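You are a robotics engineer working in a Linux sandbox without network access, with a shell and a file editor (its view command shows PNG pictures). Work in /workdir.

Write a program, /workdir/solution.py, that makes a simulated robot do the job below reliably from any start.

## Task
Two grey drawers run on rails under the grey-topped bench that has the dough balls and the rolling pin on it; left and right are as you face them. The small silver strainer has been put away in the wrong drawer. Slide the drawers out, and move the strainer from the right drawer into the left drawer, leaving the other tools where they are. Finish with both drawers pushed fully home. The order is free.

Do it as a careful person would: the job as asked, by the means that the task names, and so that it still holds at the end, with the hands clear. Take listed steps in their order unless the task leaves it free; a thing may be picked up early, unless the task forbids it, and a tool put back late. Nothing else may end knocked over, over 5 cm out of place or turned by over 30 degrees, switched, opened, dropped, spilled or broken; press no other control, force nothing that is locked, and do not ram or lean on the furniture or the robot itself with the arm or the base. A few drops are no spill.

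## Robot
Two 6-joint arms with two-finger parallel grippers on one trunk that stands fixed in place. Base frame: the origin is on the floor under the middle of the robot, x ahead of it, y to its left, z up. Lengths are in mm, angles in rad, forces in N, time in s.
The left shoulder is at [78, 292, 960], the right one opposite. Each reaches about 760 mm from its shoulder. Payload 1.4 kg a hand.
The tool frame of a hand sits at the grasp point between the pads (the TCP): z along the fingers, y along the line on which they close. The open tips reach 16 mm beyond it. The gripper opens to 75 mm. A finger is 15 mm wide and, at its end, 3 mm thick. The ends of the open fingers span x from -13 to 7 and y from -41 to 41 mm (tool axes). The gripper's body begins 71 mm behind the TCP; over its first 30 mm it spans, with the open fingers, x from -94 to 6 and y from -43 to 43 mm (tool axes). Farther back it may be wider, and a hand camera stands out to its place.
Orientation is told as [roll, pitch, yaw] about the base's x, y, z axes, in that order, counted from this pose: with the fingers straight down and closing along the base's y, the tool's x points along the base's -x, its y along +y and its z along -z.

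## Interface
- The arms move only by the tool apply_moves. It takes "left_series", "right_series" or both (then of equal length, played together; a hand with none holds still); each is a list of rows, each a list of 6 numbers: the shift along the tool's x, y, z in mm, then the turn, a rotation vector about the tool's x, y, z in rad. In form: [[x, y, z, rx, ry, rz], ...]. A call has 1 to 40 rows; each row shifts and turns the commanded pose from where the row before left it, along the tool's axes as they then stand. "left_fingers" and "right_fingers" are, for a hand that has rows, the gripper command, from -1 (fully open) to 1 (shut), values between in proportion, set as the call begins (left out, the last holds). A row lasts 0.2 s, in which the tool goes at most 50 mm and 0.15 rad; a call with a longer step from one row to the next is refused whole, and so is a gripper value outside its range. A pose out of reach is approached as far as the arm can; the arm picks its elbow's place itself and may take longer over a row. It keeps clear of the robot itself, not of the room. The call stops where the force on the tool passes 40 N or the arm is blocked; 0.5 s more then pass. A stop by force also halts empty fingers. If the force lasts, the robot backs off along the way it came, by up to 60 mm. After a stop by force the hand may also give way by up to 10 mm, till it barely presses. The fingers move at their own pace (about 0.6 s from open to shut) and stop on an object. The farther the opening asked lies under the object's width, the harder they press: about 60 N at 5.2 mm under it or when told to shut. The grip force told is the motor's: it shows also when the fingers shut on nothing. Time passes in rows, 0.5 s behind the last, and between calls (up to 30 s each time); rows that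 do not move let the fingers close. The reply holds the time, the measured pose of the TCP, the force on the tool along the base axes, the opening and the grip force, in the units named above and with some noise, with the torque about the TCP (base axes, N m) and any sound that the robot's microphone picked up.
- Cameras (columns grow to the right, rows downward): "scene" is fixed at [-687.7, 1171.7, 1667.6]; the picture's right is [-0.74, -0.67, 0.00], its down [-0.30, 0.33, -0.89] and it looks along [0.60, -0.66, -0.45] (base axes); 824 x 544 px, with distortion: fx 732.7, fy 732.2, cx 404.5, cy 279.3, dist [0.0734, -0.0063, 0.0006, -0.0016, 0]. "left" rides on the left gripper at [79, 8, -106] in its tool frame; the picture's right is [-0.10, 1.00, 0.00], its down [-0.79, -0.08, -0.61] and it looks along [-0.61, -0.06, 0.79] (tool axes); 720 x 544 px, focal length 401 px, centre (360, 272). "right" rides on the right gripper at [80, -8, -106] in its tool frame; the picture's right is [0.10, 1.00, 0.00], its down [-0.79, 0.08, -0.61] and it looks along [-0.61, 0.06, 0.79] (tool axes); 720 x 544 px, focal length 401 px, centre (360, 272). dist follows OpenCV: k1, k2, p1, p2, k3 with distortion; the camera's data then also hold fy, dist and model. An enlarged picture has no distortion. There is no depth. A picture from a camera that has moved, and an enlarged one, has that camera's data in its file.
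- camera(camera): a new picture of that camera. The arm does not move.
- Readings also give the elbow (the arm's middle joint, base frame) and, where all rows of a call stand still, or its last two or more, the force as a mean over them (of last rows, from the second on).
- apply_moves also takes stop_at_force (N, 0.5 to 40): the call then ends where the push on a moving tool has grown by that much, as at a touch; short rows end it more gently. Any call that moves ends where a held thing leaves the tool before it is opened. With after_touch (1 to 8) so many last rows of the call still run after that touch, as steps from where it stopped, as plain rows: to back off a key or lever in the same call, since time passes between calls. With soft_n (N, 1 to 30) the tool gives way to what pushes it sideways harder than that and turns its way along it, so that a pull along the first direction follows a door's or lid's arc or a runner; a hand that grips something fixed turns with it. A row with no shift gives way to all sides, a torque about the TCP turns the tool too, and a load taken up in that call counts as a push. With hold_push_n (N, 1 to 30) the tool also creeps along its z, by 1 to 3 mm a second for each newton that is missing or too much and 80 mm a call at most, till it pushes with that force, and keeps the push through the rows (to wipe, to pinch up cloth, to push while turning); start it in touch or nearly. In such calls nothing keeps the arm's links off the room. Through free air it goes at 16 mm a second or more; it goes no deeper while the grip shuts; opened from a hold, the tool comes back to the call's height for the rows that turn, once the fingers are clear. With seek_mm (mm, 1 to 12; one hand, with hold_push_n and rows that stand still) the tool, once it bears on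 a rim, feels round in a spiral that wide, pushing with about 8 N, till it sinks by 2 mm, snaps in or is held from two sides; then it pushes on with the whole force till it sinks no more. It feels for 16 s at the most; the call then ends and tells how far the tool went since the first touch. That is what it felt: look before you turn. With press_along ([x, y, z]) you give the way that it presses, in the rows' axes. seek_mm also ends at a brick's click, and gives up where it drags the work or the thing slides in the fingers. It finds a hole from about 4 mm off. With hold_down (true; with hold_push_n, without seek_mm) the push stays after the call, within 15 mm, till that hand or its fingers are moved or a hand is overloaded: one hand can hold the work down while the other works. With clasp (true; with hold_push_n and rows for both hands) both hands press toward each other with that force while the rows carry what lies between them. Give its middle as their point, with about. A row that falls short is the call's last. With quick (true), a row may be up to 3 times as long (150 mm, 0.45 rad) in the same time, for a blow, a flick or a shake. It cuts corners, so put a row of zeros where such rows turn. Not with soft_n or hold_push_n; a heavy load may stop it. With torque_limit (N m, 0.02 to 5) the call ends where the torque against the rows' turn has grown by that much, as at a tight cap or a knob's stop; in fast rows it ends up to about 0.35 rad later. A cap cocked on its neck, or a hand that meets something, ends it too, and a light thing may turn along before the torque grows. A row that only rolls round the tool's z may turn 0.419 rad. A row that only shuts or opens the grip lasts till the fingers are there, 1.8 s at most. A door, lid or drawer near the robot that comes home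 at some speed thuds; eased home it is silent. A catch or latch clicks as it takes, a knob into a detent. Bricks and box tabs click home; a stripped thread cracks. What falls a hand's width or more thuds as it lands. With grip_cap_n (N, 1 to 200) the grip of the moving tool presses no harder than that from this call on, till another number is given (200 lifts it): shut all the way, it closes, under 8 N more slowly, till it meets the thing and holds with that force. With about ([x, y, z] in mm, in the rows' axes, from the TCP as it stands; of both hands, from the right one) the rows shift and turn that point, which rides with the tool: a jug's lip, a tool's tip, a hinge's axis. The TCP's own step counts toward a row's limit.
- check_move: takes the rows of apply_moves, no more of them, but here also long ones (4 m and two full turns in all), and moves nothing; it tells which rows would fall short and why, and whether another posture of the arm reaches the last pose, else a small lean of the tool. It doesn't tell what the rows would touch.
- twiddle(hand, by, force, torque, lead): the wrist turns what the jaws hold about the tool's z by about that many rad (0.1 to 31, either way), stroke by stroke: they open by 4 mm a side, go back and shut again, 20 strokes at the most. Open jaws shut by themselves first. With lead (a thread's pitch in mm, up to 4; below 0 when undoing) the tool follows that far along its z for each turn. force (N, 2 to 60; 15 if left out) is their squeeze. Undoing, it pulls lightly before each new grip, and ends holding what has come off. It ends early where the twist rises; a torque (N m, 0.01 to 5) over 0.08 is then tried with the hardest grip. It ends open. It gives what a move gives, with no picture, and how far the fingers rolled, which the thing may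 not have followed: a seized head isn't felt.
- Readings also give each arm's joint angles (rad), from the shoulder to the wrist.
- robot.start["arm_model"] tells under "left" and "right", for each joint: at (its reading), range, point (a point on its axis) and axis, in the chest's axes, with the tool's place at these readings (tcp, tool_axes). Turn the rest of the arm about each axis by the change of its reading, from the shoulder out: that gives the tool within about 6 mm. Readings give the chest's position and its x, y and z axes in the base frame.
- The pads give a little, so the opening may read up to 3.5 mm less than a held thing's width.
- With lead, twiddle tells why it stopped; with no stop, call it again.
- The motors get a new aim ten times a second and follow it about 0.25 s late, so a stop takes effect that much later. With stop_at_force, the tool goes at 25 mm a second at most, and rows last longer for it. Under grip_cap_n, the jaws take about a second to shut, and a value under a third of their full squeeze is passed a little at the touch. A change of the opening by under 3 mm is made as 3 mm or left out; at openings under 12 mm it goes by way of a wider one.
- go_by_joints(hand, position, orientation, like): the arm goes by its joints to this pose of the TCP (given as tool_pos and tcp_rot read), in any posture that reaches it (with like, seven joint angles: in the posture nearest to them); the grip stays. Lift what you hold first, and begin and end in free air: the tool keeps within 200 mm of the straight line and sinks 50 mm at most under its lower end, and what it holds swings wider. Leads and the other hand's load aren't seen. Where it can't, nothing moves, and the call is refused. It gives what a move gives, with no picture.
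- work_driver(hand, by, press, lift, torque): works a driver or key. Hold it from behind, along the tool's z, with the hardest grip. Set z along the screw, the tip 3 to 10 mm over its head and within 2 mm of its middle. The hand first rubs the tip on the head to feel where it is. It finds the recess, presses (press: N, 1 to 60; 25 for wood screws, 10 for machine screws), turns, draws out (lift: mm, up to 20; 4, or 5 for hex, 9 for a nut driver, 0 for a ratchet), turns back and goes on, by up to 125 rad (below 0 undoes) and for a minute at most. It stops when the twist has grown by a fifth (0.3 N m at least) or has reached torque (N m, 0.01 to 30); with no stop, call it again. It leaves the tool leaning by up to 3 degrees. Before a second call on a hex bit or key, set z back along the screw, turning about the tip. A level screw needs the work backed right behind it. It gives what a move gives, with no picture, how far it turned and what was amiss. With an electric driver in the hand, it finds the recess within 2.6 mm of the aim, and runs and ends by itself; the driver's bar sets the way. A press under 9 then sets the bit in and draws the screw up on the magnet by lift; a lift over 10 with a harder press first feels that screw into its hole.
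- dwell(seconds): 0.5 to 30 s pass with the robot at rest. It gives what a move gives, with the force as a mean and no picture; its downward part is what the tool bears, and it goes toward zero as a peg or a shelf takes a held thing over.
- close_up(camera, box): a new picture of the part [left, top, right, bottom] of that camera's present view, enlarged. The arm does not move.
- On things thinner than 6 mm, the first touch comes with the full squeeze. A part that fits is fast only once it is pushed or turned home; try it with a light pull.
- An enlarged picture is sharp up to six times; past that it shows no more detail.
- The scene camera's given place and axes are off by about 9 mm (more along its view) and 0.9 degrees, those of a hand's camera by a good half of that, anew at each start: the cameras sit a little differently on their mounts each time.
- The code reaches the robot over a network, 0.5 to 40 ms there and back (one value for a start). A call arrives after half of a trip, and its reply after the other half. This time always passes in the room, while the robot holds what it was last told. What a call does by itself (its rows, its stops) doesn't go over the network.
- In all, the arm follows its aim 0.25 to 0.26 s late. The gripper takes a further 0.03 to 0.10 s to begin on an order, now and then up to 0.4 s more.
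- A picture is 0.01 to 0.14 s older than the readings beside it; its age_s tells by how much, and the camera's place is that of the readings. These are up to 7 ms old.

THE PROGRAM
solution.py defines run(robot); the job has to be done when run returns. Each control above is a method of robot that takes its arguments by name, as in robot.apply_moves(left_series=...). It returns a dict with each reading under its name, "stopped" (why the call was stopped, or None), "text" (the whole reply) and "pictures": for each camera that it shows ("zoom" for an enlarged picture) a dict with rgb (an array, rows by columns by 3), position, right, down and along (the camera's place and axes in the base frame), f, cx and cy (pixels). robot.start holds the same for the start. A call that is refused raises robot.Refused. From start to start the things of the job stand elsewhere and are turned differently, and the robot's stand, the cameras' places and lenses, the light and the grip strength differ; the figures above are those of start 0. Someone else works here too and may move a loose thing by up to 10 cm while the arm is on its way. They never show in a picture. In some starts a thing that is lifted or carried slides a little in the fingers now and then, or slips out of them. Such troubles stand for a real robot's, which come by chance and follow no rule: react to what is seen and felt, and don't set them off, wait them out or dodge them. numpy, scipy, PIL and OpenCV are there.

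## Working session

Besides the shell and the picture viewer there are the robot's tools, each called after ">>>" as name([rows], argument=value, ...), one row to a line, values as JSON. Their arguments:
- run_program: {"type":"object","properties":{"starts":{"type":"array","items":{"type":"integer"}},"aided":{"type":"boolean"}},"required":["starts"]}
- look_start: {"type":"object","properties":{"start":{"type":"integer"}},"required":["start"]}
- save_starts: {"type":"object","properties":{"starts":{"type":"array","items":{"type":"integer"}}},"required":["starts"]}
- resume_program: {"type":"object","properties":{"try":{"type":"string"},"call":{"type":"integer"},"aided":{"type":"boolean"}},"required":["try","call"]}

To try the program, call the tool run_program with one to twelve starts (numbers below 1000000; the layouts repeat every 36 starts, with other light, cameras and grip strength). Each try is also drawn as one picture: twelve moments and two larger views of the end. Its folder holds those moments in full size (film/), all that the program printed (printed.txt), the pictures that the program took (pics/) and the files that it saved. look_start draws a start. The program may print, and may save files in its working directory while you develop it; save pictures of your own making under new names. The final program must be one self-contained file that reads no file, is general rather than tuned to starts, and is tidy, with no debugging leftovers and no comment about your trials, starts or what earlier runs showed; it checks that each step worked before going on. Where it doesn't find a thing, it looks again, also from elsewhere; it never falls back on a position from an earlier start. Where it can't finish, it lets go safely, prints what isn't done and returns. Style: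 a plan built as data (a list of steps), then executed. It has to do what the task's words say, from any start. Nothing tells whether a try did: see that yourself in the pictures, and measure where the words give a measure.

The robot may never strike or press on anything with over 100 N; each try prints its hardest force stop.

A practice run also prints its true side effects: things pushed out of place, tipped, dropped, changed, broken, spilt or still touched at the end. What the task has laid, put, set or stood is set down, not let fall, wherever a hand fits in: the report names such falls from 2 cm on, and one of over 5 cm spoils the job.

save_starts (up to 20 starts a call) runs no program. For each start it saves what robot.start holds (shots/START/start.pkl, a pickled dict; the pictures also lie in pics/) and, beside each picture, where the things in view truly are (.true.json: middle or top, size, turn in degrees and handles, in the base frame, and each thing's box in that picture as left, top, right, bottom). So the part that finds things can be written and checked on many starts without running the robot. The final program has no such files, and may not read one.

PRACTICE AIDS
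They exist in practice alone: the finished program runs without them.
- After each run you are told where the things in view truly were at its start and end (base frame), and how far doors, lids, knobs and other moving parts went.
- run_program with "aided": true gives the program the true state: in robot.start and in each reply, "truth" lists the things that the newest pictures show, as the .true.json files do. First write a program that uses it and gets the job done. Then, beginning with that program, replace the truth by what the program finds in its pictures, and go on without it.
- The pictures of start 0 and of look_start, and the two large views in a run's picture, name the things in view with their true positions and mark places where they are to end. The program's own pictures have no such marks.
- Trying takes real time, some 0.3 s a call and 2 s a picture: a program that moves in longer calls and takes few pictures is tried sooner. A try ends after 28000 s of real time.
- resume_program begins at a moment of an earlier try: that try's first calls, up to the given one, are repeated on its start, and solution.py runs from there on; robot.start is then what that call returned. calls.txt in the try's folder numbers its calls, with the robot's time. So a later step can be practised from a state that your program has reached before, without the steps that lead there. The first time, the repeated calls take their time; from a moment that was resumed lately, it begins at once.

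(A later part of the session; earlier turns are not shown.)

```bash
cd /workdir/dev && cat d_strainer.py e_arm.py
```

```text
# ---------------------------------------------------------------------------------------------
# The strainer. Its frame lies in the middle of the rim, with x away from the handle and z out
# of the bowl.
# ---------------------------------------------------------------------------------------------

RIM_RADIUS = 34.0
AT_REST = pose(about(EY, -13.6), (0, 0, FLOOR_Z + 34.2))
OVERTURN = pose(about(EX, 180))
FACE_DOWN = shifted(OVERTURN, (FLOOR_Z + 3) * EZ)


def circle(radius, count, height=0.0):
    angles = np.linspace(0, 2 * np.pi, count + 1)
    return np.c_[radius * np.cos(angles), radius * np.sin(angles), np.full(count + 1, height)]


def joined(lines):
    return tuple(np.concatenate(part) for part in zip(*lines))


RIM = samples_along(circle(RIM_RADIUS, 28), 1)
WIRES = joined(
    [samples_along(np.array([(-38, 9 * side, 0), (-55, 6 * side, 0)]), 3) for side in (1, -1)]
    + [samples_along(np.array([(-55, 6 * side, 0), (-135, 7.3 * side, 0)]), 12) for side in (1, -1)]
    + [samples_along(np.array([(-135, 7.3, 0), (-140, 3, 0), (-140, -3, 0), (-135, -7.3, 0)]), 1),
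       samples_along(np.array([(37, 7, 0), (44, 6, 0), (46.5, 0, 0), (44, -6, 0), (37, -7, 0)]), 1)])
BESIDE_WIRES = joined([samples_along(np.array([(-60, y, 0), (-130, y, 0)]), 6) for y in (-13, 0, 13)])
MESH = np.r_[circle(22, 8)[1:], circle(10, 4)[1:]]

# The strainer's body as spheres: centre and radius.
STRAINER_SPHERES = np.array([(*point, 6) for point in circle(30, 12, -3)[1:]]
                            + [(0, 0, -10, 24), (42, 0, 0, 5)]
                            + [(x, y, 0, 1.5) for x in range(-50, -141, -15) for y in (-6, 6)])


def outline_match(views, poses, outline):
    """How well a flat outline shows in these poses. Seen edge-on, it counts for nothing."""
    points, ways = place(poses, outline[0]), outline[1] @ np.swapaxes(poses[..., :3, :3], -1, -2)
    total = 0
    for view in views:
        facing = np.abs((unit(poses[..., :3, 3] - view.camera[:3, 3]) * poses[..., :3, 2]).sum(-1))
        total = total + view.line_match(points, ways).mean(-1) * np.clip(facing / 0.2 - 1, 0, 1)
    return total / len(views)


def mesh_match(views, points):
    return np.mean([sample(view.speckle, view.pixels(view.camera, points)).mean(-1)
                    for view in views], 0)


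def strainer_match(views, poses):
    """About one where the pictures show the strainer in this pose, and near zero elsewhere."""
    beside = np.maximum(outline_match(views, poses, BESIDE_WIRES), 0)
    return (0.4 * outline_match(views, poses, RIM) + 0.25 * mesh_match(views, place(poses, MESH))
            + 0.35 * (outline_match(views, poses, WIRES) - 0.6 * beside))


def hover(poses):
    """How far the strainer's bowl and its handle's end lie above the drawers' floor."""
    lows = place(poses, STRAINER_SPHERES[:, :3])[..., 2] - STRAINER_SPHERES[:, 3] - FLOOR_Z
    return np.stack([lows[..., :14].min(-1), lows[..., -2:].min(-1)], -1)


def polish(views, guess, cost):
    """The pose near a guess that the pictures show best, less a cost, and how well they do."""
    random = np.random.default_rng(0)
    best, spread = guess, np.diag([3, 3, 3, 0.06, 0.05, 0.02])
    for _ in range(12):
        moves = random.normal(size=(240, 6)) @ spread
        moves[0] = 0
        poses = poses_of(turn(moves[:, 3:]), moves[:, :3])
        order = np.argsort(cost(best @ poses) - strainer_match(views, best @ poses))[:24]
        middle = moves[order].mean(0)
        best = best @ pose(turn(middle[3:]), middle[:3])
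        spread = np.linalg.qr(np.r_[(moves[order] - middle) / np.sqrt(24), 0.35 * spread], "r")
    return best, float(strainer_match(views, best))


def find_strainer(views, places):
    """The strainer's pose as it lies with its rim about one of these places, and its match."""
    def unrest(poses):
        heights = hover(poses)
        off_floor = 0.02 * np.log1p((heights / 3) ** 2) + 0.02 * np.maximum(-heights - 2, 0)
        return off_floor.sum(-1) + 0.02 * np.log1p((poses[..., 2, 1] / 0.05) ** 2)

    places = places[np.argsort(-mesh_match(views, places[:, None] + MESH))[:2500]]
    leans = np.r_[[np.zeros(3)], circle(0.25, 8)[1:], circle(0.55, 10)[1:]]
    rims = poses_of(turn(leans)[None], places[:, None]).reshape(-1, 4, 4)
    scores = outline_match(views, rims, RIM) + 0.6 * mesh_match(views, place(rims, MESH))
    spins = poses_of(turn(np.radians(np.arange(0, 360, 1.5))[:, None] * EZ), np.zeros(3))
    tips = poses_of(turn(np.radians(span(14, 7))[:, None] * EY), np.zeros(3))
    found = []
    for _ in range(4):
        rim = rims[np.argmax(scores)]
        scores[np.linalg.norm(rims[:, :3, 3] - rim[:3, 3], axis=-1) < 12] = -1
        tries = (rim @ spins[:, None] @ tips).reshape(-1, 4, 4)
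        tries = np.r_[tries, tries @ OVERTURN]
        found.append(polish(views, tries[np.argmax(strainer_match(views, tries) - unrest(tries) / 3)], unrest))
    return max(found, key=lambda result: result[1] - unrest(result[0]))


def strainer_mask(view, strainer):
    """One in the part of a picture that the strainer takes up."""
    mask = np.zeros(view.grey.shape, np.float32)
    for part in (np.r_[circle(41, 16), circle(33, 12, -22), circle(22, 8, -35), [(52, 0, 0)]],
                 grid((-30, -146), (-14, 14), (-3, 3))):
        pixels = view.pixels(view.camera, place(strainer, part))
        cv2.fillConvexPoly(mask, cv2.convexHull(pixels.astype(np.int32)), 1)
    return mask


class Clutter:
    """Tells how far points are from the things that lie in a drawer.

    A cell is taken as filled if no picture shows a plain surface there and two pictures show it
    against the drawer's lit floor. The strainer is left out.
    """
    CELL = 4.0

    def __init__(self, views, name, slides, strainer=None):
        origin = drawer_origin(name, slides)
        axes = [np.arange(INSIDE_FRONT + 16, INSIDE_BACK - 4, self.CELL), span(160, self.CELL),
                FLOOR_Z + np.arange(0, 100, self.CELL)]
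        cells = np.stack(np.meshgrid(*axes, indexing="ij"), -1) + origin
        layers = cells[:, :, 2:17]
        seen, bare = np.zeros((2, *layers.shape[:3]), int)
        for view in views:
            eye, pixels = view.camera[:3, 3], view.pixels(view.camera, layers)
            shown = (sample(view.clear, pixels) > 0.5) & in_sight(layers, eye, slides)
            bare += shown & (sample(view.busy, pixels) < 0.5)
            behind = eye + (layers - eye) * (FLOOR_Z - eye[2]) / (layers[..., 2:] - eye[2])
            shown &= (behind[..., 0] < SHADE_X) & (np.abs(behind[..., 1] - origin[1]) < INSIDE_HALF - 14)
            if strainer is not None:
                shown &= sample(strainer_mask(view, strainer), pixels) < 0.5
            seen += shown
        lumps = label((bare == 0) & (seen >= 2))[0]
        free = np.ones(cells.shape[:3], bool)
        free[:, :, 2:17] = (lumps == 0) | (np.bincount(lumps.ravel())[lumps] < 50)
        free[-1, 0, 0] = False
        self.corner, self.distance = cells[0, 0, 0], distance_transform_edt(free, self.CELL)
        known = (seen + bare)[::2, ::2, 0] >= 2
        self.floor_seen = layers[::2, ::2, 0][known] * (1, 1, 0)

    def gap(self, points):
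        index = np.moveaxis((points - self.corner) / self.CELL, -1, 0)
        return map_coordinates(self.distance, index, order=1, cval=99.0, prefilter=False)

# ---------------------------------------------------------------------------------------------
# The arms
# ---------------------------------------------------------------------------------------------

OPEN = 75.0


class Trouble(Exception):
    """A step went otherwise than planned."""


class Arm:
    """Moves one hand, and keeps track of how its readings relate to the bench.

    The hand's orientation is read some degrees wrong and its place a few mm, so the two are
    related to the bench separately, and anew with every picture.
    """

    def __init__(self, robot, hand):
        self.robot, self.hand, self.reply = robot, hand, robot.start
        self.bench, self.bench_turn, self.offset = np.eye(4), np.eye(3), np.zeros(3)
        self.mount_error, self.sag, self.aim = np.zeros(3), np.zeros(3), None

    def read(self, name):
        return self.reply[f"{self.hand}_{name}"]

    @property
    def reading(self):
        rotation = Rotation.from_euler("xyz", self.read("tcp_rot")).as_matrix()
        return pose(rotation @ FINGERS_DOWN, self.read("tool_pos"))

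    def as_read(self, poses):
        """What the readings say when the tool is in these poses of the bench frame."""
        positions = poses[..., :3, 3] @ self.bench[:3, :3].T + self.bench[:3, 3] + self.offset
        return poses_of(self.bench_turn @ poses[..., :3, :3], positions)

    def as_true(self, reading):
        position = (reading[:3, 3] - self.offset - self.bench[:3, 3]) @ self.bench[:3, :3]
        return pose(self.bench_turn.T @ reading[:3, :3], position)

    @property
    def pose(self):
        return self.as_true(self.reading)

    def learn(self, reading, true):
        self.bench_turn = reading[:3, :3] @ true[:3, :3].T
        self.offset = reading[:3, 3] - (self.bench @ true)[:3, 3]

    def take_view(self):
        picture = self.robot.camera(camera=self.hand)["pictures"][self.hand]
        return view_of(picture, self.reading, self.read("opening"), self.mount_error)

    def take_aim(self):
        """Makes the present pose the commanded one, from which the next rows count."""
        self.aim, self.sag = self.reading, np.zeros(3)
        with suppress(self.robot.Refused):
            self.reply = self.robot.go_by_joints(
                hand=self.hand, position=self.read("tool_pos"), orientation=self.read("tcp_rot"),
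                like=self.read("joint angles"))

    def command(self, aims, **options):
        """Commands these poses in turn, as far as they are in reach. True if all are."""
        series = f"{self.hand}_series"
        for first in range(0, len(aims), 40):
            chunk = np.array([self.aim, *aims[first:first + 40]])
            steps = np.linalg.inv(chunk[:-1]) @ chunk[1:]
            rows = np.c_[steps[:, :3, 3], turn_vector(steps[:, :3, :3])].tolist()
            short = re.search(r"fall short: rows? (\d+)", self.robot.check_move(**{series: rows})["text"])
            rows = rows[:int(short[1]) - 1] if short else rows
            if rows:
                self.run_rows(rows, chunk[len(rows)], **options)
            if short:
                return False
        return True

    def run_rows(self, rows, aim, **options):
        self.reply = self.robot.apply_moves(**{f"{self.hand}_series": rows}, **options)
        self.aim, stopped = aim, self.reply["stopped"]
        if stopped:
            self.take_aim()
            raise Trouble(f"the {self.hand} arm was stopped: {stopped}")

    def set_fingers(self, opening, **options):
        """Returns the opening at which the fingers come to rest."""
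        options[f"{self.hand}_fingers"] = 1 - 2 * opening / OPEN
        self.run_rows([[0] * 6] * 4, self.aim, **options)
        return self.read("opening")

    def go_as_read(self, readings, step=STRIDE):
        if not self.command(through([self.aim, *shifted(readings, self.sag)], step)):
            raise Trouble(f"the {self.hand} arm can't reach")

    def go(self, path, step=STRIDE):
        """Moves through poses of the bench frame, by at most step in each row."""
        self.go_as_read(self.as_read(np.array(path)), step)

    def settle(self, goal, tolerance=1.5):
        """Moves to a pose close by and makes up for what the soft joints leave undone."""
        wanted = self.as_read(goal)
        for _ in range(4):
            if not self.command(between(self.aim, shifted(wanted, self.sag), CREEP)):
                break
            miss = wanted[:3, 3] - self.reading[:3, 3]
            if np.linalg.norm(miss) < tolerance:
                break
            self.sag = np.clip(self.sag + 0.8 * miss, -16, 16)
        self.sag = self.aim[:3, 3] - wanted[:3, 3]
        return np.linalg.norm(wanted[:3, 3] - self.reading[:3, 3])

    def drag(self, way, distance):
        """Drags what the hand holds along a way of the bench frame, ever more gently toward the
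        end, then takes the strain off the arm. Returns how far it went."""
        way, start, gone = self.bench[:3, :3] @ way, self.reading[:3, 3], 0.0
        while gone < distance - 2:
            left, before = distance - gone, gone
            stroke, step = (left - 45, 10) if left > 70 else (min(left + 3, 14), 2)
            in_reach = self.command(between(self.aim, shifted(self.aim, stroke * way), step))
            gone = (self.reading[:3, 3] - start) @ way
            strain = (self.aim[:3, 3] - self.reading[:3, 3]) @ way
            at_stop = gone - before < 0.4 * stroke and left < 25 and strain > 30
            if at_stop or strain > 65 or not in_reach:
                break
        strain = (self.aim[:3, 3] - self.reading[:3, 3]) @ way
        self.command(between(self.aim, shifted(self.aim, -max(strain - 3, 0) * way), CREEP))
        return (self.reading[:3, 3] - start) @ way
```

```bash
cd /workdir/dev && cat f_plan.py
```

```text
# ---------------------------------------------------------------------------------------------
# Planning. A pose's risk is near zero where there is reach and room to spare, and about one
# where either runs out.
# ---------------------------------------------------------------------------------------------

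PLATFORM = np.array([(-80, -430, 800), (160, 430, 865)])
PARKED_LEFT_ARM = np.array([(0, 330, 980), (340, 520, 1300)])


def gripper_spheres(opening):
    """The gripper, its camera and the wrist's last motor as spheres in the tool frame."""
    finger = np.array([(0, 1.5, 13, 3), (-4, 4, -2, 6), (-24, 4, -10, 6), (-2, 7, -22, 9),
                       (-45, 6, -30, 8), (-5, 11, -48, 13), (-45, 11, -52, 13), (-88, 10, -54, 12)])
    finger[:, 1] += opening / 2
    body = [(x, y, -76, 19) for x in (-8, -44, -80) for y in (-32, 32)]
    wrist = [(-44, 0, z, 36) for z in (-105, -135, -165)]
    return np.r_[finger, finger * (1, -1, 1, 1), body, wrist, [(87, 0, -126, 24), (30, 0, -126, 14)]]


def arm_shape(hand, readings):
    """For tool poses in the base frame: the least margin of any joint to its limit (rad, or
    100 mm of stretch), and the centres and radii of spheres round the wrist and forearm."""
    tool_x, tool_z = readings[..., :3, 0], readings[..., :3, 2]
    wrist = readings[..., :3, 3] - 166.2 * tool_z - 44.4 * tool_x
    base = np.array([60.0, 300 * SIDE[hand], 960])
    out = unit((wrist - base) * (1, 1, 0))
    pitch = np.arctan2((tool_z * out).sum(-1), tool_z[..., 2]) % (2 * np.pi)
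    sine, cosine = np.sin(pitch)[..., None], np.cos(pitch)[..., None]
    wrist_axis, forearm_end = sine * EZ - cosine * out, wrist - 74 * (sine * out + cosine * EZ)
    upper, lower, shoulder = 264.0, 252.3, base + 20 * out
    line = forearm_end - shoulder
    stretch = np.linalg.norm(line, axis=-1)
    bend = np.arccos(np.clip((stretch ** 2 - upper ** 2 - lower ** 2) / (2 * upper * lower), -1, 1))
    lean = (np.arctan2((line * out).sum(-1), line[..., 2])
            - np.arctan2(lower * np.sin(bend), upper + lower * np.cos(bend)))
    wrist_yaw = np.arcsin(np.clip((tool_z * np.cross(EZ, out)).sum(-1), -1, 1))
    wrist_roll = np.arccos(np.clip(-(tool_x * wrist_axis).sum(-1), -1, 1))
    margin = np.min([(upper + lower - stretch) / 100, 2.81 - bend, lean + 1.2,
                     1.53 - np.abs(pitch - lean - bend - 0.24), 1.3 - np.abs(wrist_yaw),
                     2.05 - wrist_roll], axis=0)
    elbow = shoulder + upper * (np.sin(lean)[..., None] * out + np.cos(lean)[..., None] * EZ)
    centres = np.stack([wrist + 68 * wrist_axis, forearm_end, 0.7 * forearm_end + 0.3 * elbow], -2)
    return margin, centres, np.array([50.0, 48.0, 45.0])


def box_gap(points, boxes):
    gap = np.inf
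    for low, high in boxes:
        beyond = np.maximum(low - points, points - high)
        outside = np.linalg.norm(np.maximum(beyond, 0), axis=-1)
        gap = np.minimum(gap, outside + np.minimum(beyond.max(-1), 0))
    return gap


def risk_of(spare, scale):
    return np.exp(np.minimum(-spare / scale, 5))


def reach_risk(arm, poses):
    return risk_of(arm_shape(arm.hand, arm.as_read(poses))[0] - 0.08, 0.07)


def clutter_risk(points, radii, clutter):
    gaps = [(things.gap(points) - radii).min(-1) for things in clutter]
    return 0.6 * risk_of(np.min(gaps, axis=0) + 1, 6) if gaps else 0.0


def hand_risk(arm, poses, opening, slides, clutter=()):
    """The risk that the arm can't take each of these poses, or touches something in it."""
    risk = reach_risk(arm, poses)
    near = risk < 10
    readings, spheres = arm.as_read(poses[near]), gripper_spheres(opening)
    _, arm_centres, arm_radii = arm_shape(arm.hand, readings)
    hand = place(poses[near], spheres[:, :3])
    centres = np.concatenate([hand, place(np.linalg.inv(arm.bench), arm_centres)], -2)
    other_arm = np.sort(PARKED_LEFT_ARM * (1, -SIDE[arm.hand], 1), axis=0)
    gap = np.minimum(box_gap(centres, room_boxes(slides)),
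                     box_gap(place(arm.bench, centres), [PLATFORM, other_arm]))
    gap = (gap - np.r_[spheres[:, 3], arm_radii]).min(-1)
    risk[near] += risk_of(gap - 2, 5) + clutter_risk(hand, spheres[:, 3], clutter)
    return risk


def strainer_risk(poses, slides, clutter):
    """The risk that the strainer touches anything but a drawer's floor in each of these poses."""
    centres, radii = place(poses, STRAINER_SPHERES[:, :3]), STRAINER_SPHERES[:, 3]
    walls = [box for box in room_boxes(slides) if box[1, 2] > FLOOR_Z]
    return risk_of((box_gap(centres, walls) - radii).min(-1), 4) + clutter_risk(centres, radii, clutter)


def plan_travel(arm, goal, slides):
    """A way for the empty hand from where it is to a pose, the shortest of the safest."""
    start, opening = arm.pose, arm.read("opening")
    home = arm.as_true(home_reading(arm.hand))

    def above(end):
        return [shifted(end, (-back, 0, max(height - end[2, 3], 0)))
                for back, height in grid((0, 50), (0, 870, 950))]

    routes = [[first, *middle, last, goal]
              for first in above(start) for last in above(goal) for middle in ([], [home])]

    def cost(route):
        poses = np.array(through([start, *route], 20))
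        risks = hand_risk(arm, poses, opening, slides)
        wide = hand_risk(arm, shifted(poses, -12 * EZ), opening + 20, slides)
        return risks.max() + 0.02 * np.minimum(wide, 2).sum() + 0.003 * len(poses)
    return min(routes, key=cost)


def home_reading(hand, yaw=0.0, side=250.0):
    return pose(about(EZ, yaw) @ about(EY, -25) @ FINGERS_DOWN, (330, side * SIDE[hand], 980))


def park_reading(hand):
    return pose(FINGERS_DOWN, (270, 430 * SIDE[hand], 1030))


def plan_view(arm, eye, target, slides):
    """A tool pose in reach whose camera is near the eye and shows the target before the fingers."""
    shifts = grid(span(120, 30), span(180, 30), span(60, 30))
    sight = unit(target - eye - shifts)
    yaws = np.arctan2(sight[:, 1], np.maximum(sight[:, 0], 0.35))[:, None] + np.radians(span(45, 15))
    yaws = turn(yaws.reshape(-1, 1) * EZ).reshape(len(shifts), -1, 3, 3)
    tool_z = np.cos(SIGHT_ANGLE) * sight[:, None] - np.sin(SIGHT_ANGLE) * unit(np.cross(sight[:, None], yaws[..., 1]))
    tool_y = unit(np.cross(yaws[..., 0], tool_z))
    rotations = np.stack([np.cross(tool_y, tool_z), tool_y, tool_z], -1)
    poses = poses_of(rotations, (eye + shifts)[:, None] - rotations @ (80, 0, -106))
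    cost = np.linalg.norm(shifts, axis=-1)[:, None] / 300 + np.abs(span(45, 15)) / 200
    cost = cost + 4 * hand_risk(arm, poses, OPEN + 30, slides) + (poses[..., 2, 3] < 900)
    best = np.unravel_index(np.argmin(cost), cost.shape)
    return cost[best], poses[best]


SIGHT_ANGLE = np.radians(24)
BAR_OPENING, BAR_APPROACH = 30.0, 60.0
BAR_GRIPS = grid((90, -90), range(0, 66, 5), range(-40, 41, 10))


def bar_grip(name, slides, grips):
    """The tool's poses on a drawer's handle, for grips given as yaw, tilt and lean in degrees."""
    rotations = Rotation.from_euler("zxy", grips[..., [0, 2, 1]] * (1, 1, -1), degrees=True)
    return poses_of(rotations.as_matrix() @ FINGERS_DOWN, drawer_origin(name, slides) + BAR_Z * EZ)


def plan_stroke(arms, name, goal, slides):
    """The first of the strokes that best slide a drawer toward its goal, as an arm, a grip and
    the slide it reaches; None if no stroke is worth making."""
    count = int(np.ceil(abs(goal - slides[name]) / 10)) + 1
    stations = np.linspace(slides[name], goal, max(count, 2))
    give = (0, 6 if goal else -9, 0)  # the wrist tilts by so many degrees under the drawer's drag
    options = list(itertools.product(arms, BAR_GRIPS))
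    on_bar, off_bar = [], []
    for slide in stations:
        moved = {**slides, name: slide}
        grips, strained = [bar_grip(name, moved, BAR_GRIPS + extra) for extra in (0, give)]
        on_bar.append(np.ravel([hand_risk(arm, strained, 12, moved) for arm in arms]))
        off_bar.append(np.ravel([np.maximum(hand_risk(arm, grips, 22, moved),
                                            hand_risk(arm, backed(grips, BAR_APPROACH), BAR_OPENING, moved))
                                 for arm in arms]))
    effort = [0.3 + abs(tilt - 35) / 400 + abs(lean) / 200 + 0.05 * (yaw * SIDE[arm.hand] > 0)
              + 0.2 * (arm.hand != name) for arm, (yaw, tilt, lean) in options]
    cost_from, stroke = np.abs(goal - stations) / 50 + (0 if goal else 9) * (stations > 0), None
    for start in reversed(range(len(stations) - 1)):
        risk = np.max([np.maximum.accumulate(on_bar[start:]), off_bar[start:]], axis=0)
        cost = (np.maximum(risk, off_bar[start]) + effort + cost_from[start:, None])[1:]
        end, option = np.unravel_index(np.argmin(cost), cost.shape)
        stroke = (*options[option], stations[start + 1 + end]) if cost.min() < cost_from[start] else None
        cost_from[start] = min(cost.min(), cost_from[start])
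    return stroke


@dataclass
class Grasp:
    """The tool's pose in the strainer's frame, the width it shuts on, and how much it is shunned."""
    tool: np.ndarray
    width: float
    cost: float

    @property
    def opening(self):
        return self.width + 23

    @property
    def release(self):
        return self.width + 12


def strainer_grasps():
    """Pinches across the handle's wires, and pinches on the rim, in which the strainer may swing."""
    for x, yaw, tilt, lean in grid((-56, -74), (0, 180), range(-10, 56, 5), span(24, 8)):
        tool = pose(about(EX, lean) @ about(EZ, yaw) @ about(EY, -tilt) @ FINGERS_DOWN, (x, 0, 0))
        yield Grasp(backed(tool, 7), 14, abs(tilt - 15) / 500 + (lean / 35) ** 2 + 0.1 * (x < -60))
    for angle, side, yaw, tilt, lean in grid(range(50, 131, 20), (1, -1), (90, -90), range(-15, 51, 13), (0, 12)):
        tool = pose(about(EY, lean) @ about(EZ, yaw) @ about(EY, -tilt) @ FINGERS_DOWN, (33, 0, 0))
        yield Grasp(pose(about(EZ, angle * side)) @ backed(tool, 4), 4, 1.3 + abs(tilt - 10) / 300)


CARRY_LIFT = 112.0


@dataclass
class Transfer:
    """How an arm takes the strainer elsewhere. Both ways lead from a drawer's floor upward."""
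    cost: float
    arm: Arm
    grasp: Grasp
    way_out: list
    carry: list
    way_in: list


def plan_way_up(arm, grasp, opening, strainer, slides, clutter):
    """The safest way to lift the strainer clear of its drawer, from under the bench if need be."""
    low, lift = strainer @ grasp.tool, CARRY_LIFT - min(max(hover(strainer).min(), 0), 50)
    ways = [[low, shifted(low, rise * EZ), shifted(low, (-back, 0, min(rise + 25, lift))),
             shifted(low, (-back, 0, lift))] for rise in (15, 45) for back in (0, 25, 50, 85, 130)]

    def risk(way):
        poses = np.array(through(way, 14))
        held = strainer_risk(poses[2:] @ np.linalg.inv(grasp.tool), slides, clutter)
        return hand_risk(arm, poses, opening, slides, clutter).max() + held.max() / 2 + len(poses) / 300
    return min(((risk(way), way) for way in ways), key=lambda option: option[0])


def plan_carry(arm, grasp, start, end, slides):
    """The safer of the two ways to turn the hand while it crosses from one drawer to the other."""
    yaw = turn_vector(end[:3, :3] @ start[:3, :3].T)[2]
    ways = [[pose(turn(angle / 2 * EZ) @ start[:3, :3], (start[:3, 3] + end[:3, 3]) / 2 - back * EX), end]
            for angle in (yaw, yaw - 2 * np.pi * np.sign(yaw)) for back in (0, 60)]

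    def risk(way):
        poses = np.array(through([start, *way], 25))
        held = strainer_risk(poses @ np.linalg.inv(grasp.tool), slides, ())
        return hand_risk(arm, poses, grasp.width, slides).max() + held.max() + len(poses) / 1000
    return min(((risk(way), way) for way in ways), key=lambda option: option[0])


def resting_places(floor, rest, slides, clutter):
    """Diverse poses in which the strainer would lie on this floor with room round it, and their
    risks."""
    yaws = turn(np.radians(np.arange(0, 360, 10))[:, None] * EZ)
    poses = (poses_of(yaws[None], floor[:, None]) @ rest).reshape(-1, 4, 4)
    ends = place(poses, np.array([(-141.0, 0, 0)]))[:, 0]
    middle = (floor.max(0) + floor.min(0)) / 2
    poses = poses[(np.abs(ends[:, 1] - middle[1]) < INSIDE_HALF) & (ends[:, 0] > floor[:, 0].min() - 30)]
    poses = poses[np.argsort(clutter_risk(poses[:, None, :3, 3] - 10 * EZ, 24, clutter))[:len(poses) // 2]]
    risks = strainer_risk(poses, slides, clutter)
    order = np.argsort(risks)
    kinds = np.c_[poses[order, :2, 3] // 24, poses[order, :2, 0].round(2)]
    best = order[np.sort(np.unique(kinds, axis=0, return_index=True)[1])[:700]]
    return poses[best], risks[best]


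def set_downs(places):
    """For each resting place, poses in which the strainer touches the floor there, level or a
    little tilted; and how much each tilt is shunned."""
    tilts = grid(span(20, 10), (0, 10), (0,))
    poses = places[:, None] @ poses_of(turn(np.radians(tilts)), np.zeros(3))
    return shifted(poses, -hover(poses).min(-1)[..., None] * EZ), (tilts ** 2).sum(-1) / 2500


def plan_transfer(arms, strainer, floor, slides, clutter):
    """The arm, grasp and resting place that take the strainer over with the least risk."""
    upright = strainer[2, 2] > 0
    grasps = [grasp if upright else replace(grasp, tool=OVERTURN @ grasp.tool)
              for grasp in strainer_grasps() if upright or grasp.width > 10]
    tools = np.array([grasp.tool for grasp in grasps])
    places, place_risks = resting_places(floor, AT_REST if upright else FACE_DOWN, slides, clutter)
    places, tilt_risks = set_downs(places)
    place_risks = place_risks[:, None] + tilt_risks
    options = []
    for arm in arms:
        costs = hand_risk(arm, strainer @ tools, 34, slides, clutter) + [grasp.cost for grasp in grasps]
        for index in np.argsort(costs)[:min(260, (costs < costs.min() + 2.5).sum())]:
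            grasp, lows = grasps[index], places @ tools[index]
            risks = place_risks + reach_risk(arm, lows) + risk_of(0.45 - np.abs(lows[..., 2, 1]), 0.02)
            spots = np.argsort(risks.min(1))[:250]
            near = spots, risks[spots].argmin(1)
            risks = place_risks[near] + hand_risk(arm, lows[near], grasp.release, slides, clutter)
            options += [(costs[index] + risks[k], arm, grasp, (near[0][k], near[1][k]))
                        for k in np.argsort(risks)[:2]]
    transfers = []
    for _, arm, grasp, index in sorted(options, key=lambda option: option[0])[:40]:
        out_risk, way_out = plan_way_up(arm, grasp, grasp.opening, strainer, slides, clutter)
        in_risk, way_in = plan_way_up(arm, grasp, grasp.release, places[index], slides, clutter)
        carry_risk, carry = plan_carry(arm, grasp, way_out[-1], way_in[-1], slides)
        cost = grasp.cost + place_risks[index] + out_risk + in_risk + carry_risk / 2
        transfers.append(Transfer(cost, arm, grasp, way_out, carry, way_in))
    return min(transfers, key=lambda transfer: transfer.cost)
```

```bash
cd /workdir/dev && cat g_job.py z_debug.py
```

```text
# ---------------------------------------------------------------------------------------------
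# The job
# ---------------------------------------------------------------------------------------------

HOME_TOLERANCE = 2.5

# Where a camera stands and what it aims at, in a drawer's frame, to see all that lies in it.
DRAWER_VIEWS = [((0, 0, 1080), (200, 0, FLOOR_Z)), ((20, 110, 1060), (170, 30, FLOOR_Z)),
                ((130, 0, 1080), (260, 0, FLOOR_Z)), ((20, -110, 1060), (170, -30, FLOOR_Z))]


class Job:
    def __init__(self, robot):
        self.arms = [Arm(robot, hand) for hand in SIDE]
        self.slides, self.doubt = dict(SHUT), dict(SHUT)
        self.active = None

    def look(self, arm):
        """Takes a picture, and corrects by it where the hand and the drawers are thought to be."""
        view = arm.take_view()
        guess = arm.pose @ view.mount
        tool_turn = square_up(view, guess[:3, :3], 10) @ view.mount[:3, :3].T
        position = (np.linalg.inv(arm.bench) @ view.tool)[:3, 3]
        doubt = {name: self.doubt[name] + 6 for name in SIDE}
        view.fix = fit_edges(view, pose(tool_turn, position) @ view.mount, self.slides, doubt)
        view.camera = view.fix.camera if view.fix.good else guess
        if view.fix.good:
            arm.learn(view.tool, view.camera @ np.linalg.inv(view.mount))
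            for name in SIDE:
                if view.fix.met[name] >= 25:
                    self.slides[name], self.doubt[name] = view.fix.slides[name], 0.0
        return view

    def park(self):
        """Takes the hand that was last at work out of the way."""
        if self.active:
            self.travel(self.active, self.active.as_true(park_reading(self.active.hand)))
        self.active = None

    def travel(self, arm, goal):
        if self.active is not arm:
            self.park()
        self.active, arm.sag = arm, np.zeros(3)
        arm.go(plan_travel(arm, goal, self.slides))

    def find_drawers(self):
        """Looks for the bench from several places, and learns where each camera sits on its hand."""
        sightings = []
        for arm in self.arms:
            arm.take_aim()
            arm.go_as_read([shifted(arm.reading, max(980 - arm.reading[2, 3], 0) * EZ), home_reading(arm.hand)])
            views = []
            for opening in (OPEN, 0):
                arm.set_fingers(opening)
                views.append(arm.take_view())
            arm.mount_error = arm.mount_error + mount_error(views)
        for (yaw, side), arm in itertools.product([(0, 250), (35, 200), (-35, 200), (0, 450)], self.arms):
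            arm.go_as_read([home_reading(arm.hand, yaw, side)])
            view = arm.take_view()
            fix = find_bench(view)
            if fix.share > 0.68 and min(fix.met["left"], fix.met["right"]) >= 20:
                sightings.append((arm, view.tool, fix.camera @ np.linalg.inv(view.mount)))
            bench = bench_from(sightings)
            if bench is not None:
                break
        else:
            raise Trouble("the two drawers were not seen")
        for arm in self.arms:
            arm.bench, arm.bench_turn = bench, bench[:3, :3]
            arm.go_as_read([park_reading(arm.hand)])
        for arm, reading, true in sightings:
            arm.learn(reading, true)

    def stroke(self, name, goal):
        """Takes a drawer by its handle and slides it as far toward the goal as one grip allows."""
        plan = plan_stroke(self.arms, name, goal, self.slides)
        if plan is None:
            return False
        arm, grip, end = plan
        ready = backed(bar_grip(name, self.slides, grip), BAR_APPROACH)
        self.travel(arm, ready)
        arm.set_fingers(BAR_OPENING)
        if not self.look(arm).fix.good:
            raise Trouble(f"the {name} drawer's handle was not seen")
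        held = bar_grip(name, self.slides, grip)
        arm.settle(backed(held, 35))
        arm.settle(held)
        try:
            if not 7 < arm.set_fingers(0, grip_cap_n=200) < 17:
                raise Trouble(f"the {name} drawer's handle was missed")
            outward = np.sign(end - self.slides[name]) if end else -1
            beyond = {0: 16, TRAVEL: 6}.get(end, 0)
            self.doubt[name] = 30.0
            arm.drag(-outward * EX, abs(end - self.slides[name]) + beyond)
        finally:
            self.slides[name] = float(np.clip(-arm.pose[0, 3], 0, TRAVEL))
            arm.set_fingers(24)
            arm.go([backed(arm.pose, BAR_APPROACH)], CREEP)
        self.look(arm)
        return True

    def slide_out(self, name):
        for _ in range(4):
            before = self.slides[name]
            if not self.stroke(name, TRAVEL) or self.slides[name] < before + 15:
                break
        if self.slides[name] < 200:
            raise Trouble(f"the {name} drawer came out only {self.slides[name]:.0f} mm")

    def push_home(self, name):
        for _ in range(5):
            self.stroke(name, 0.0)
            if self.slides[name] < HOME_TOLERANCE and not self.doubt[name]:
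                return
        raise Trouble(f"the {name} drawer still stands out {self.slides[name]:.0f} mm")

    def view_drawer(self, name, stands=DRAWER_VIEWS):
        origin = drawer_origin(name, self.slides)
        plans = {arm: [plan_view(arm, origin + eye, origin + target, self.slides) for eye, target in stands]
                 for arm in self.arms}
        arm = min(plans, key=lambda arm: sum(cost for cost, _ in plans[arm]) + 0.1 * (arm.hand != name))
        views = []
        for _, goal in plans[arm]:
            self.travel(arm, goal)
            if arm.read("opening") < OPEN - 2:
                arm.set_fingers(OPEN)
            views.append(self.look(arm))
        return views

    def spot_strainer(self, name, views):
        places = grid(np.arange(INSIDE_FRONT + 32, INSIDE_BACK - 30, 3), span(138, 3), (AT_REST[2, 3],))
        strainer, match = find_strainer(views, places + drawer_origin(name, self.slides))
        return strainer if match > 0.5 else None

    def move_strainer(self):
        left_views = self.view_drawer("left")
        right_views = self.view_drawer("right")
        strainer = self.spot_strainer("right", right_views)
        if strainer is None:
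            raise Trouble("the strainer was not seen")
        clutter = [Clutter(left_views, "left", self.slides), Clutter(right_views, "right", self.slides, strainer)]
        transfer = plan_transfer(self.arms, strainer, clutter[0].floor_seen, self.slides, clutter)
        arm, grasp = transfer.arm, transfer.grasp
        self.travel(arm, transfer.way_out[-1])
        arm.set_fingers(OPEN)
        self.look(arm)
        arm.set_fingers(grasp.opening)
        arm.go(transfer.way_out[-1:0:-1], 12)
        arm.settle(transfer.way_out[1])
        self.look(arm)
        arm.settle(transfer.way_out[1])
        arm.settle(transfer.way_out[0])
        self.look(arm)
        arm.set_fingers(0, grip_cap_n=30)
        self.look(arm)
        arm.go(transfer.way_out[1:], CREEP)
        self.look(arm)
        arm.go(transfer.carry, 15)
        arm.settle(transfer.way_in[-1])
        self.look(arm)
        arm.go(transfer.way_in[-1:0:-1], CREEP)
        arm.settle(transfer.way_in[1])
        arm.settle(transfer.way_in[0])
        self.look(arm)
        arm.set_fingers(grasp.width + 12)
        self.look(arm)
        arm.go(transfer.way_in[1:], CREEP)
        if self.spot_strainer("left", self.view_drawer("left", DRAWER_VIEWS[:3])) is None:
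            print("the strainer was not seen in the left drawer")


def bench_from(sightings):
    """The bench's pose in the base frame, if two sightings from well apart agree on it."""
    for (_, *first), (_, *second) in itertools.combinations(sightings, 2):
        read, true = [second[k][:3, 3] - first[k][:3, 3] for k in (0, 1)]
        yaw = np.arctan2(np.cross(true, read)[2], true[:2] @ read[:2])
        rotation = turn(yaw * EZ)
        slant = turn_vector(first[0][:3, :3].T @ rotation @ first[1][:3, :3])
        if np.linalg.norm(read) > 150 and np.linalg.norm(rotation @ true - read) < 22 and np.linalg.norm(slant) < 0.25:
            middle = first[0][:3, 3] + read / 2 - rotation @ (first[1][:3, 3] + true / 2)
            return pose(rotation, middle * (1, 1, 0))
    return None


PLAN = [
    ("find the two drawers", Job.find_drawers, ()),
    ("slide the right drawer out", Job.slide_out, ("right",)),
    ("slide the left drawer out", Job.slide_out, ("left",)),
    ("move the strainer into the left drawer", Job.move_strainer, ()),
    ("push the left drawer home", Job.push_home, ("left",)),
    ("push the right drawer home", Job.push_home, ("right",)),
    ("take the hands clear", Job.park, ()),
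]


def run(robot):
    job = Job(robot)
    for what, action, arguments in PLAN:
        try:
            action(job, *arguments)
        except Trouble as trouble:
            print(f"Not done: {what} ({trouble})")
            return


import pickle, time, traceback
np.set_printoptions(suppress=True, precision=1, linewidth=220)
_LOG=[]; _N=[0]; _JOB=[None]
def log(*a):
    _LOG.append(' '.join(str(x) for x in a)); open('log.txt','w').write('\n'.join(_LOG)+'\n')
def _wrap(owner,name,after,before=None):
    old=getattr(owner,name) if not isinstance(owner,dict) else owner[name]
    def new(*a,**k):
        t=time.process_time()
        if before: before(*a,**k)
        try: r=old(*a,**k)
        except Trouble as e: log('TROUBLE in',name,e); raise
        after(r,time.process_time()-t,*a,**k); return r
    if isinstance(owner,dict): owner[name]=new
    else: setattr(owner,name,new)
def _rows(r,t,s,rows,aim,**o):
    e=s.reading; extra=[l for l in s.reply['text'].split('\n') if not l.startswith(('left_','right_','chest','head','clock','stops so')) and 'joints allow' not in l and l.strip()]
    log(' ',s.hand[0],s.reply['clock'],len(rows),s.pose[:3,3],'lag',e[:3,3]-s.aim[:3,3],np.degrees(turn_vector(e[:3,:3]@s.aim[:3,:3].T)),'F',np.array(s.read('wrist_force')),'op',s.read('opening'),s.read('grip_force'),*(['EXTRA',extra] if extra else []))
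_wrap(Arm,'run_rows',_rows)
_wrap(Arm,'command',lambda r,t,s,*a,**k: r or log('  SHORT'))
_wrap(Arm,'settle',lambda r,t,s,*a,**k: log('  settle miss %.1f'%r,'sag',s.sag))
def _take(self):
    r=self.robot.camera(camera=self.hand); p=r['pictures'][self.hand]
    v=view_of(p,self.reading,self.read('opening'),self.mount_error); _N[0]+=1; v.n=_N[0]
    v.rec=dict(p,tool=self.reading,opening=self.read('opening'),mount_error=self.mount_error,hand=self.hand,truth=r.get('truth'),clock=self.reply['clock'],bench=self.bench,guess=self.pose)
    if _JOB[0]: v.rec.update(slides0=dict(_JOB[0].slides),doubt0=dict(_JOB[0].doubt))
    _save(v); return v
def _save(v):
    d=dict(v.rec); d['rgb']=cv2.imencode('.png',d['rgb'])[1]; pickle.dump(d,open('w%03d.pkl'%v.n,'wb'))
Arm.take_view=_take
def _look(v,t,j,arm):
    v.rec.update(camera=v.camera,slides=dict(j.slides)); _save(v)
    d=np.linalg.inv(v.rec['guess'])@arm.pose; tr={x['name']:x for x in v.rec['truth'] or []}
    log('LOOK',v.n,arm.hand,'good' if v.fix.good else 'BAD',v.fix.met,'%.2f'%v.fix.share,'corr',arm.pose[:3,3]-v.rec['guess'][:3,3],np.degrees(turn_vector(d[:3,:3])),'off',arm.offset,'slides',np.array(list(j.slides.values())),[tr[n+' shaping bench drawer']['now'] for n in SIDE if n+' shaping bench drawer' in tr],*([tr['tea strainer'][k] for k in('centre','yaw','tilt','foot_top_z')] if 'tea strainer' in tr else []))
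_wrap(Job,'look',_look)
_wrap(Job,'__init__',lambda r,t,j,*a:_JOB.__setitem__(0,j))
G=globals()
_wrap(G,'find_bench',lambda f,t,v:log('FIND',v.n,f.met,'%.2f'%f.share))
_wrap(G,'bench_from',lambda b,t,s:b is not None and log('BENCH',b[:3,3],np.degrees(turn_vector(b[:3,:3]))))
_wrap(G,'mount_error',lambda e,t,v:log('MOUNT',e))
_wrap(G,'plan_stroke',lambda r,t,arms,name,goal,sl:log('STROKE',name,goal,r and (r[0].hand,r[1],float(r[2])),'%.1fs'%t))
def _yaw(S): return round(float(np.degrees(np.arctan2(S[1,0],S[0,0]))))
_wrap(G,'find_strainer',lambda r,t,views,*a:log('STRAINER',[v.n for v in views],r[0][:3,3],_yaw(r[0]),r[0][2,:3]*57.3,hover(r[0]),'%.2f'%r[1],'%.1fs'%t))
def _transfer(r,t,arms,strainer,floor,slides,clutter,*a,**k):
    pickle.dump(dict(strainer=strainer,floor=floor,slides=dict(slides),clutter=[c.__dict__ for c in clutter],arms=[{k:v for k,v in x.__dict__.items() if k not in('robot','reply')} for x in arms]),open('plan%03d.pkl'%_N[0],'wb'))
    if r is None: return log('TRANSFER none')
    P=r.way_in[0]@np.linalg.inv(r.grasp.tool)
    log('TRANSFER %.2f'%r.cost,r.arm.hand,'width',r.grasp.width,r.grasp.tool[:3,3],'z',r.grasp.tool[:3,2]*10,'out',r.way_out[-1][:3,3]-r.way_out[0][:3,3],'to',P[:3,3]-drawer_origin('left',slides),_yaw(P),'in',r.way_in[-1][:3,3]-r.way_in[0][:3,3],'%.1fs'%t)
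_wrap(G,'plan_transfer',_transfer)
_run=run
def run(robot):
    try: _run(robot)
    except Exception: log(traceback.format_exc()); print(traceback.format_exc()[-600:])
    log('END')
```

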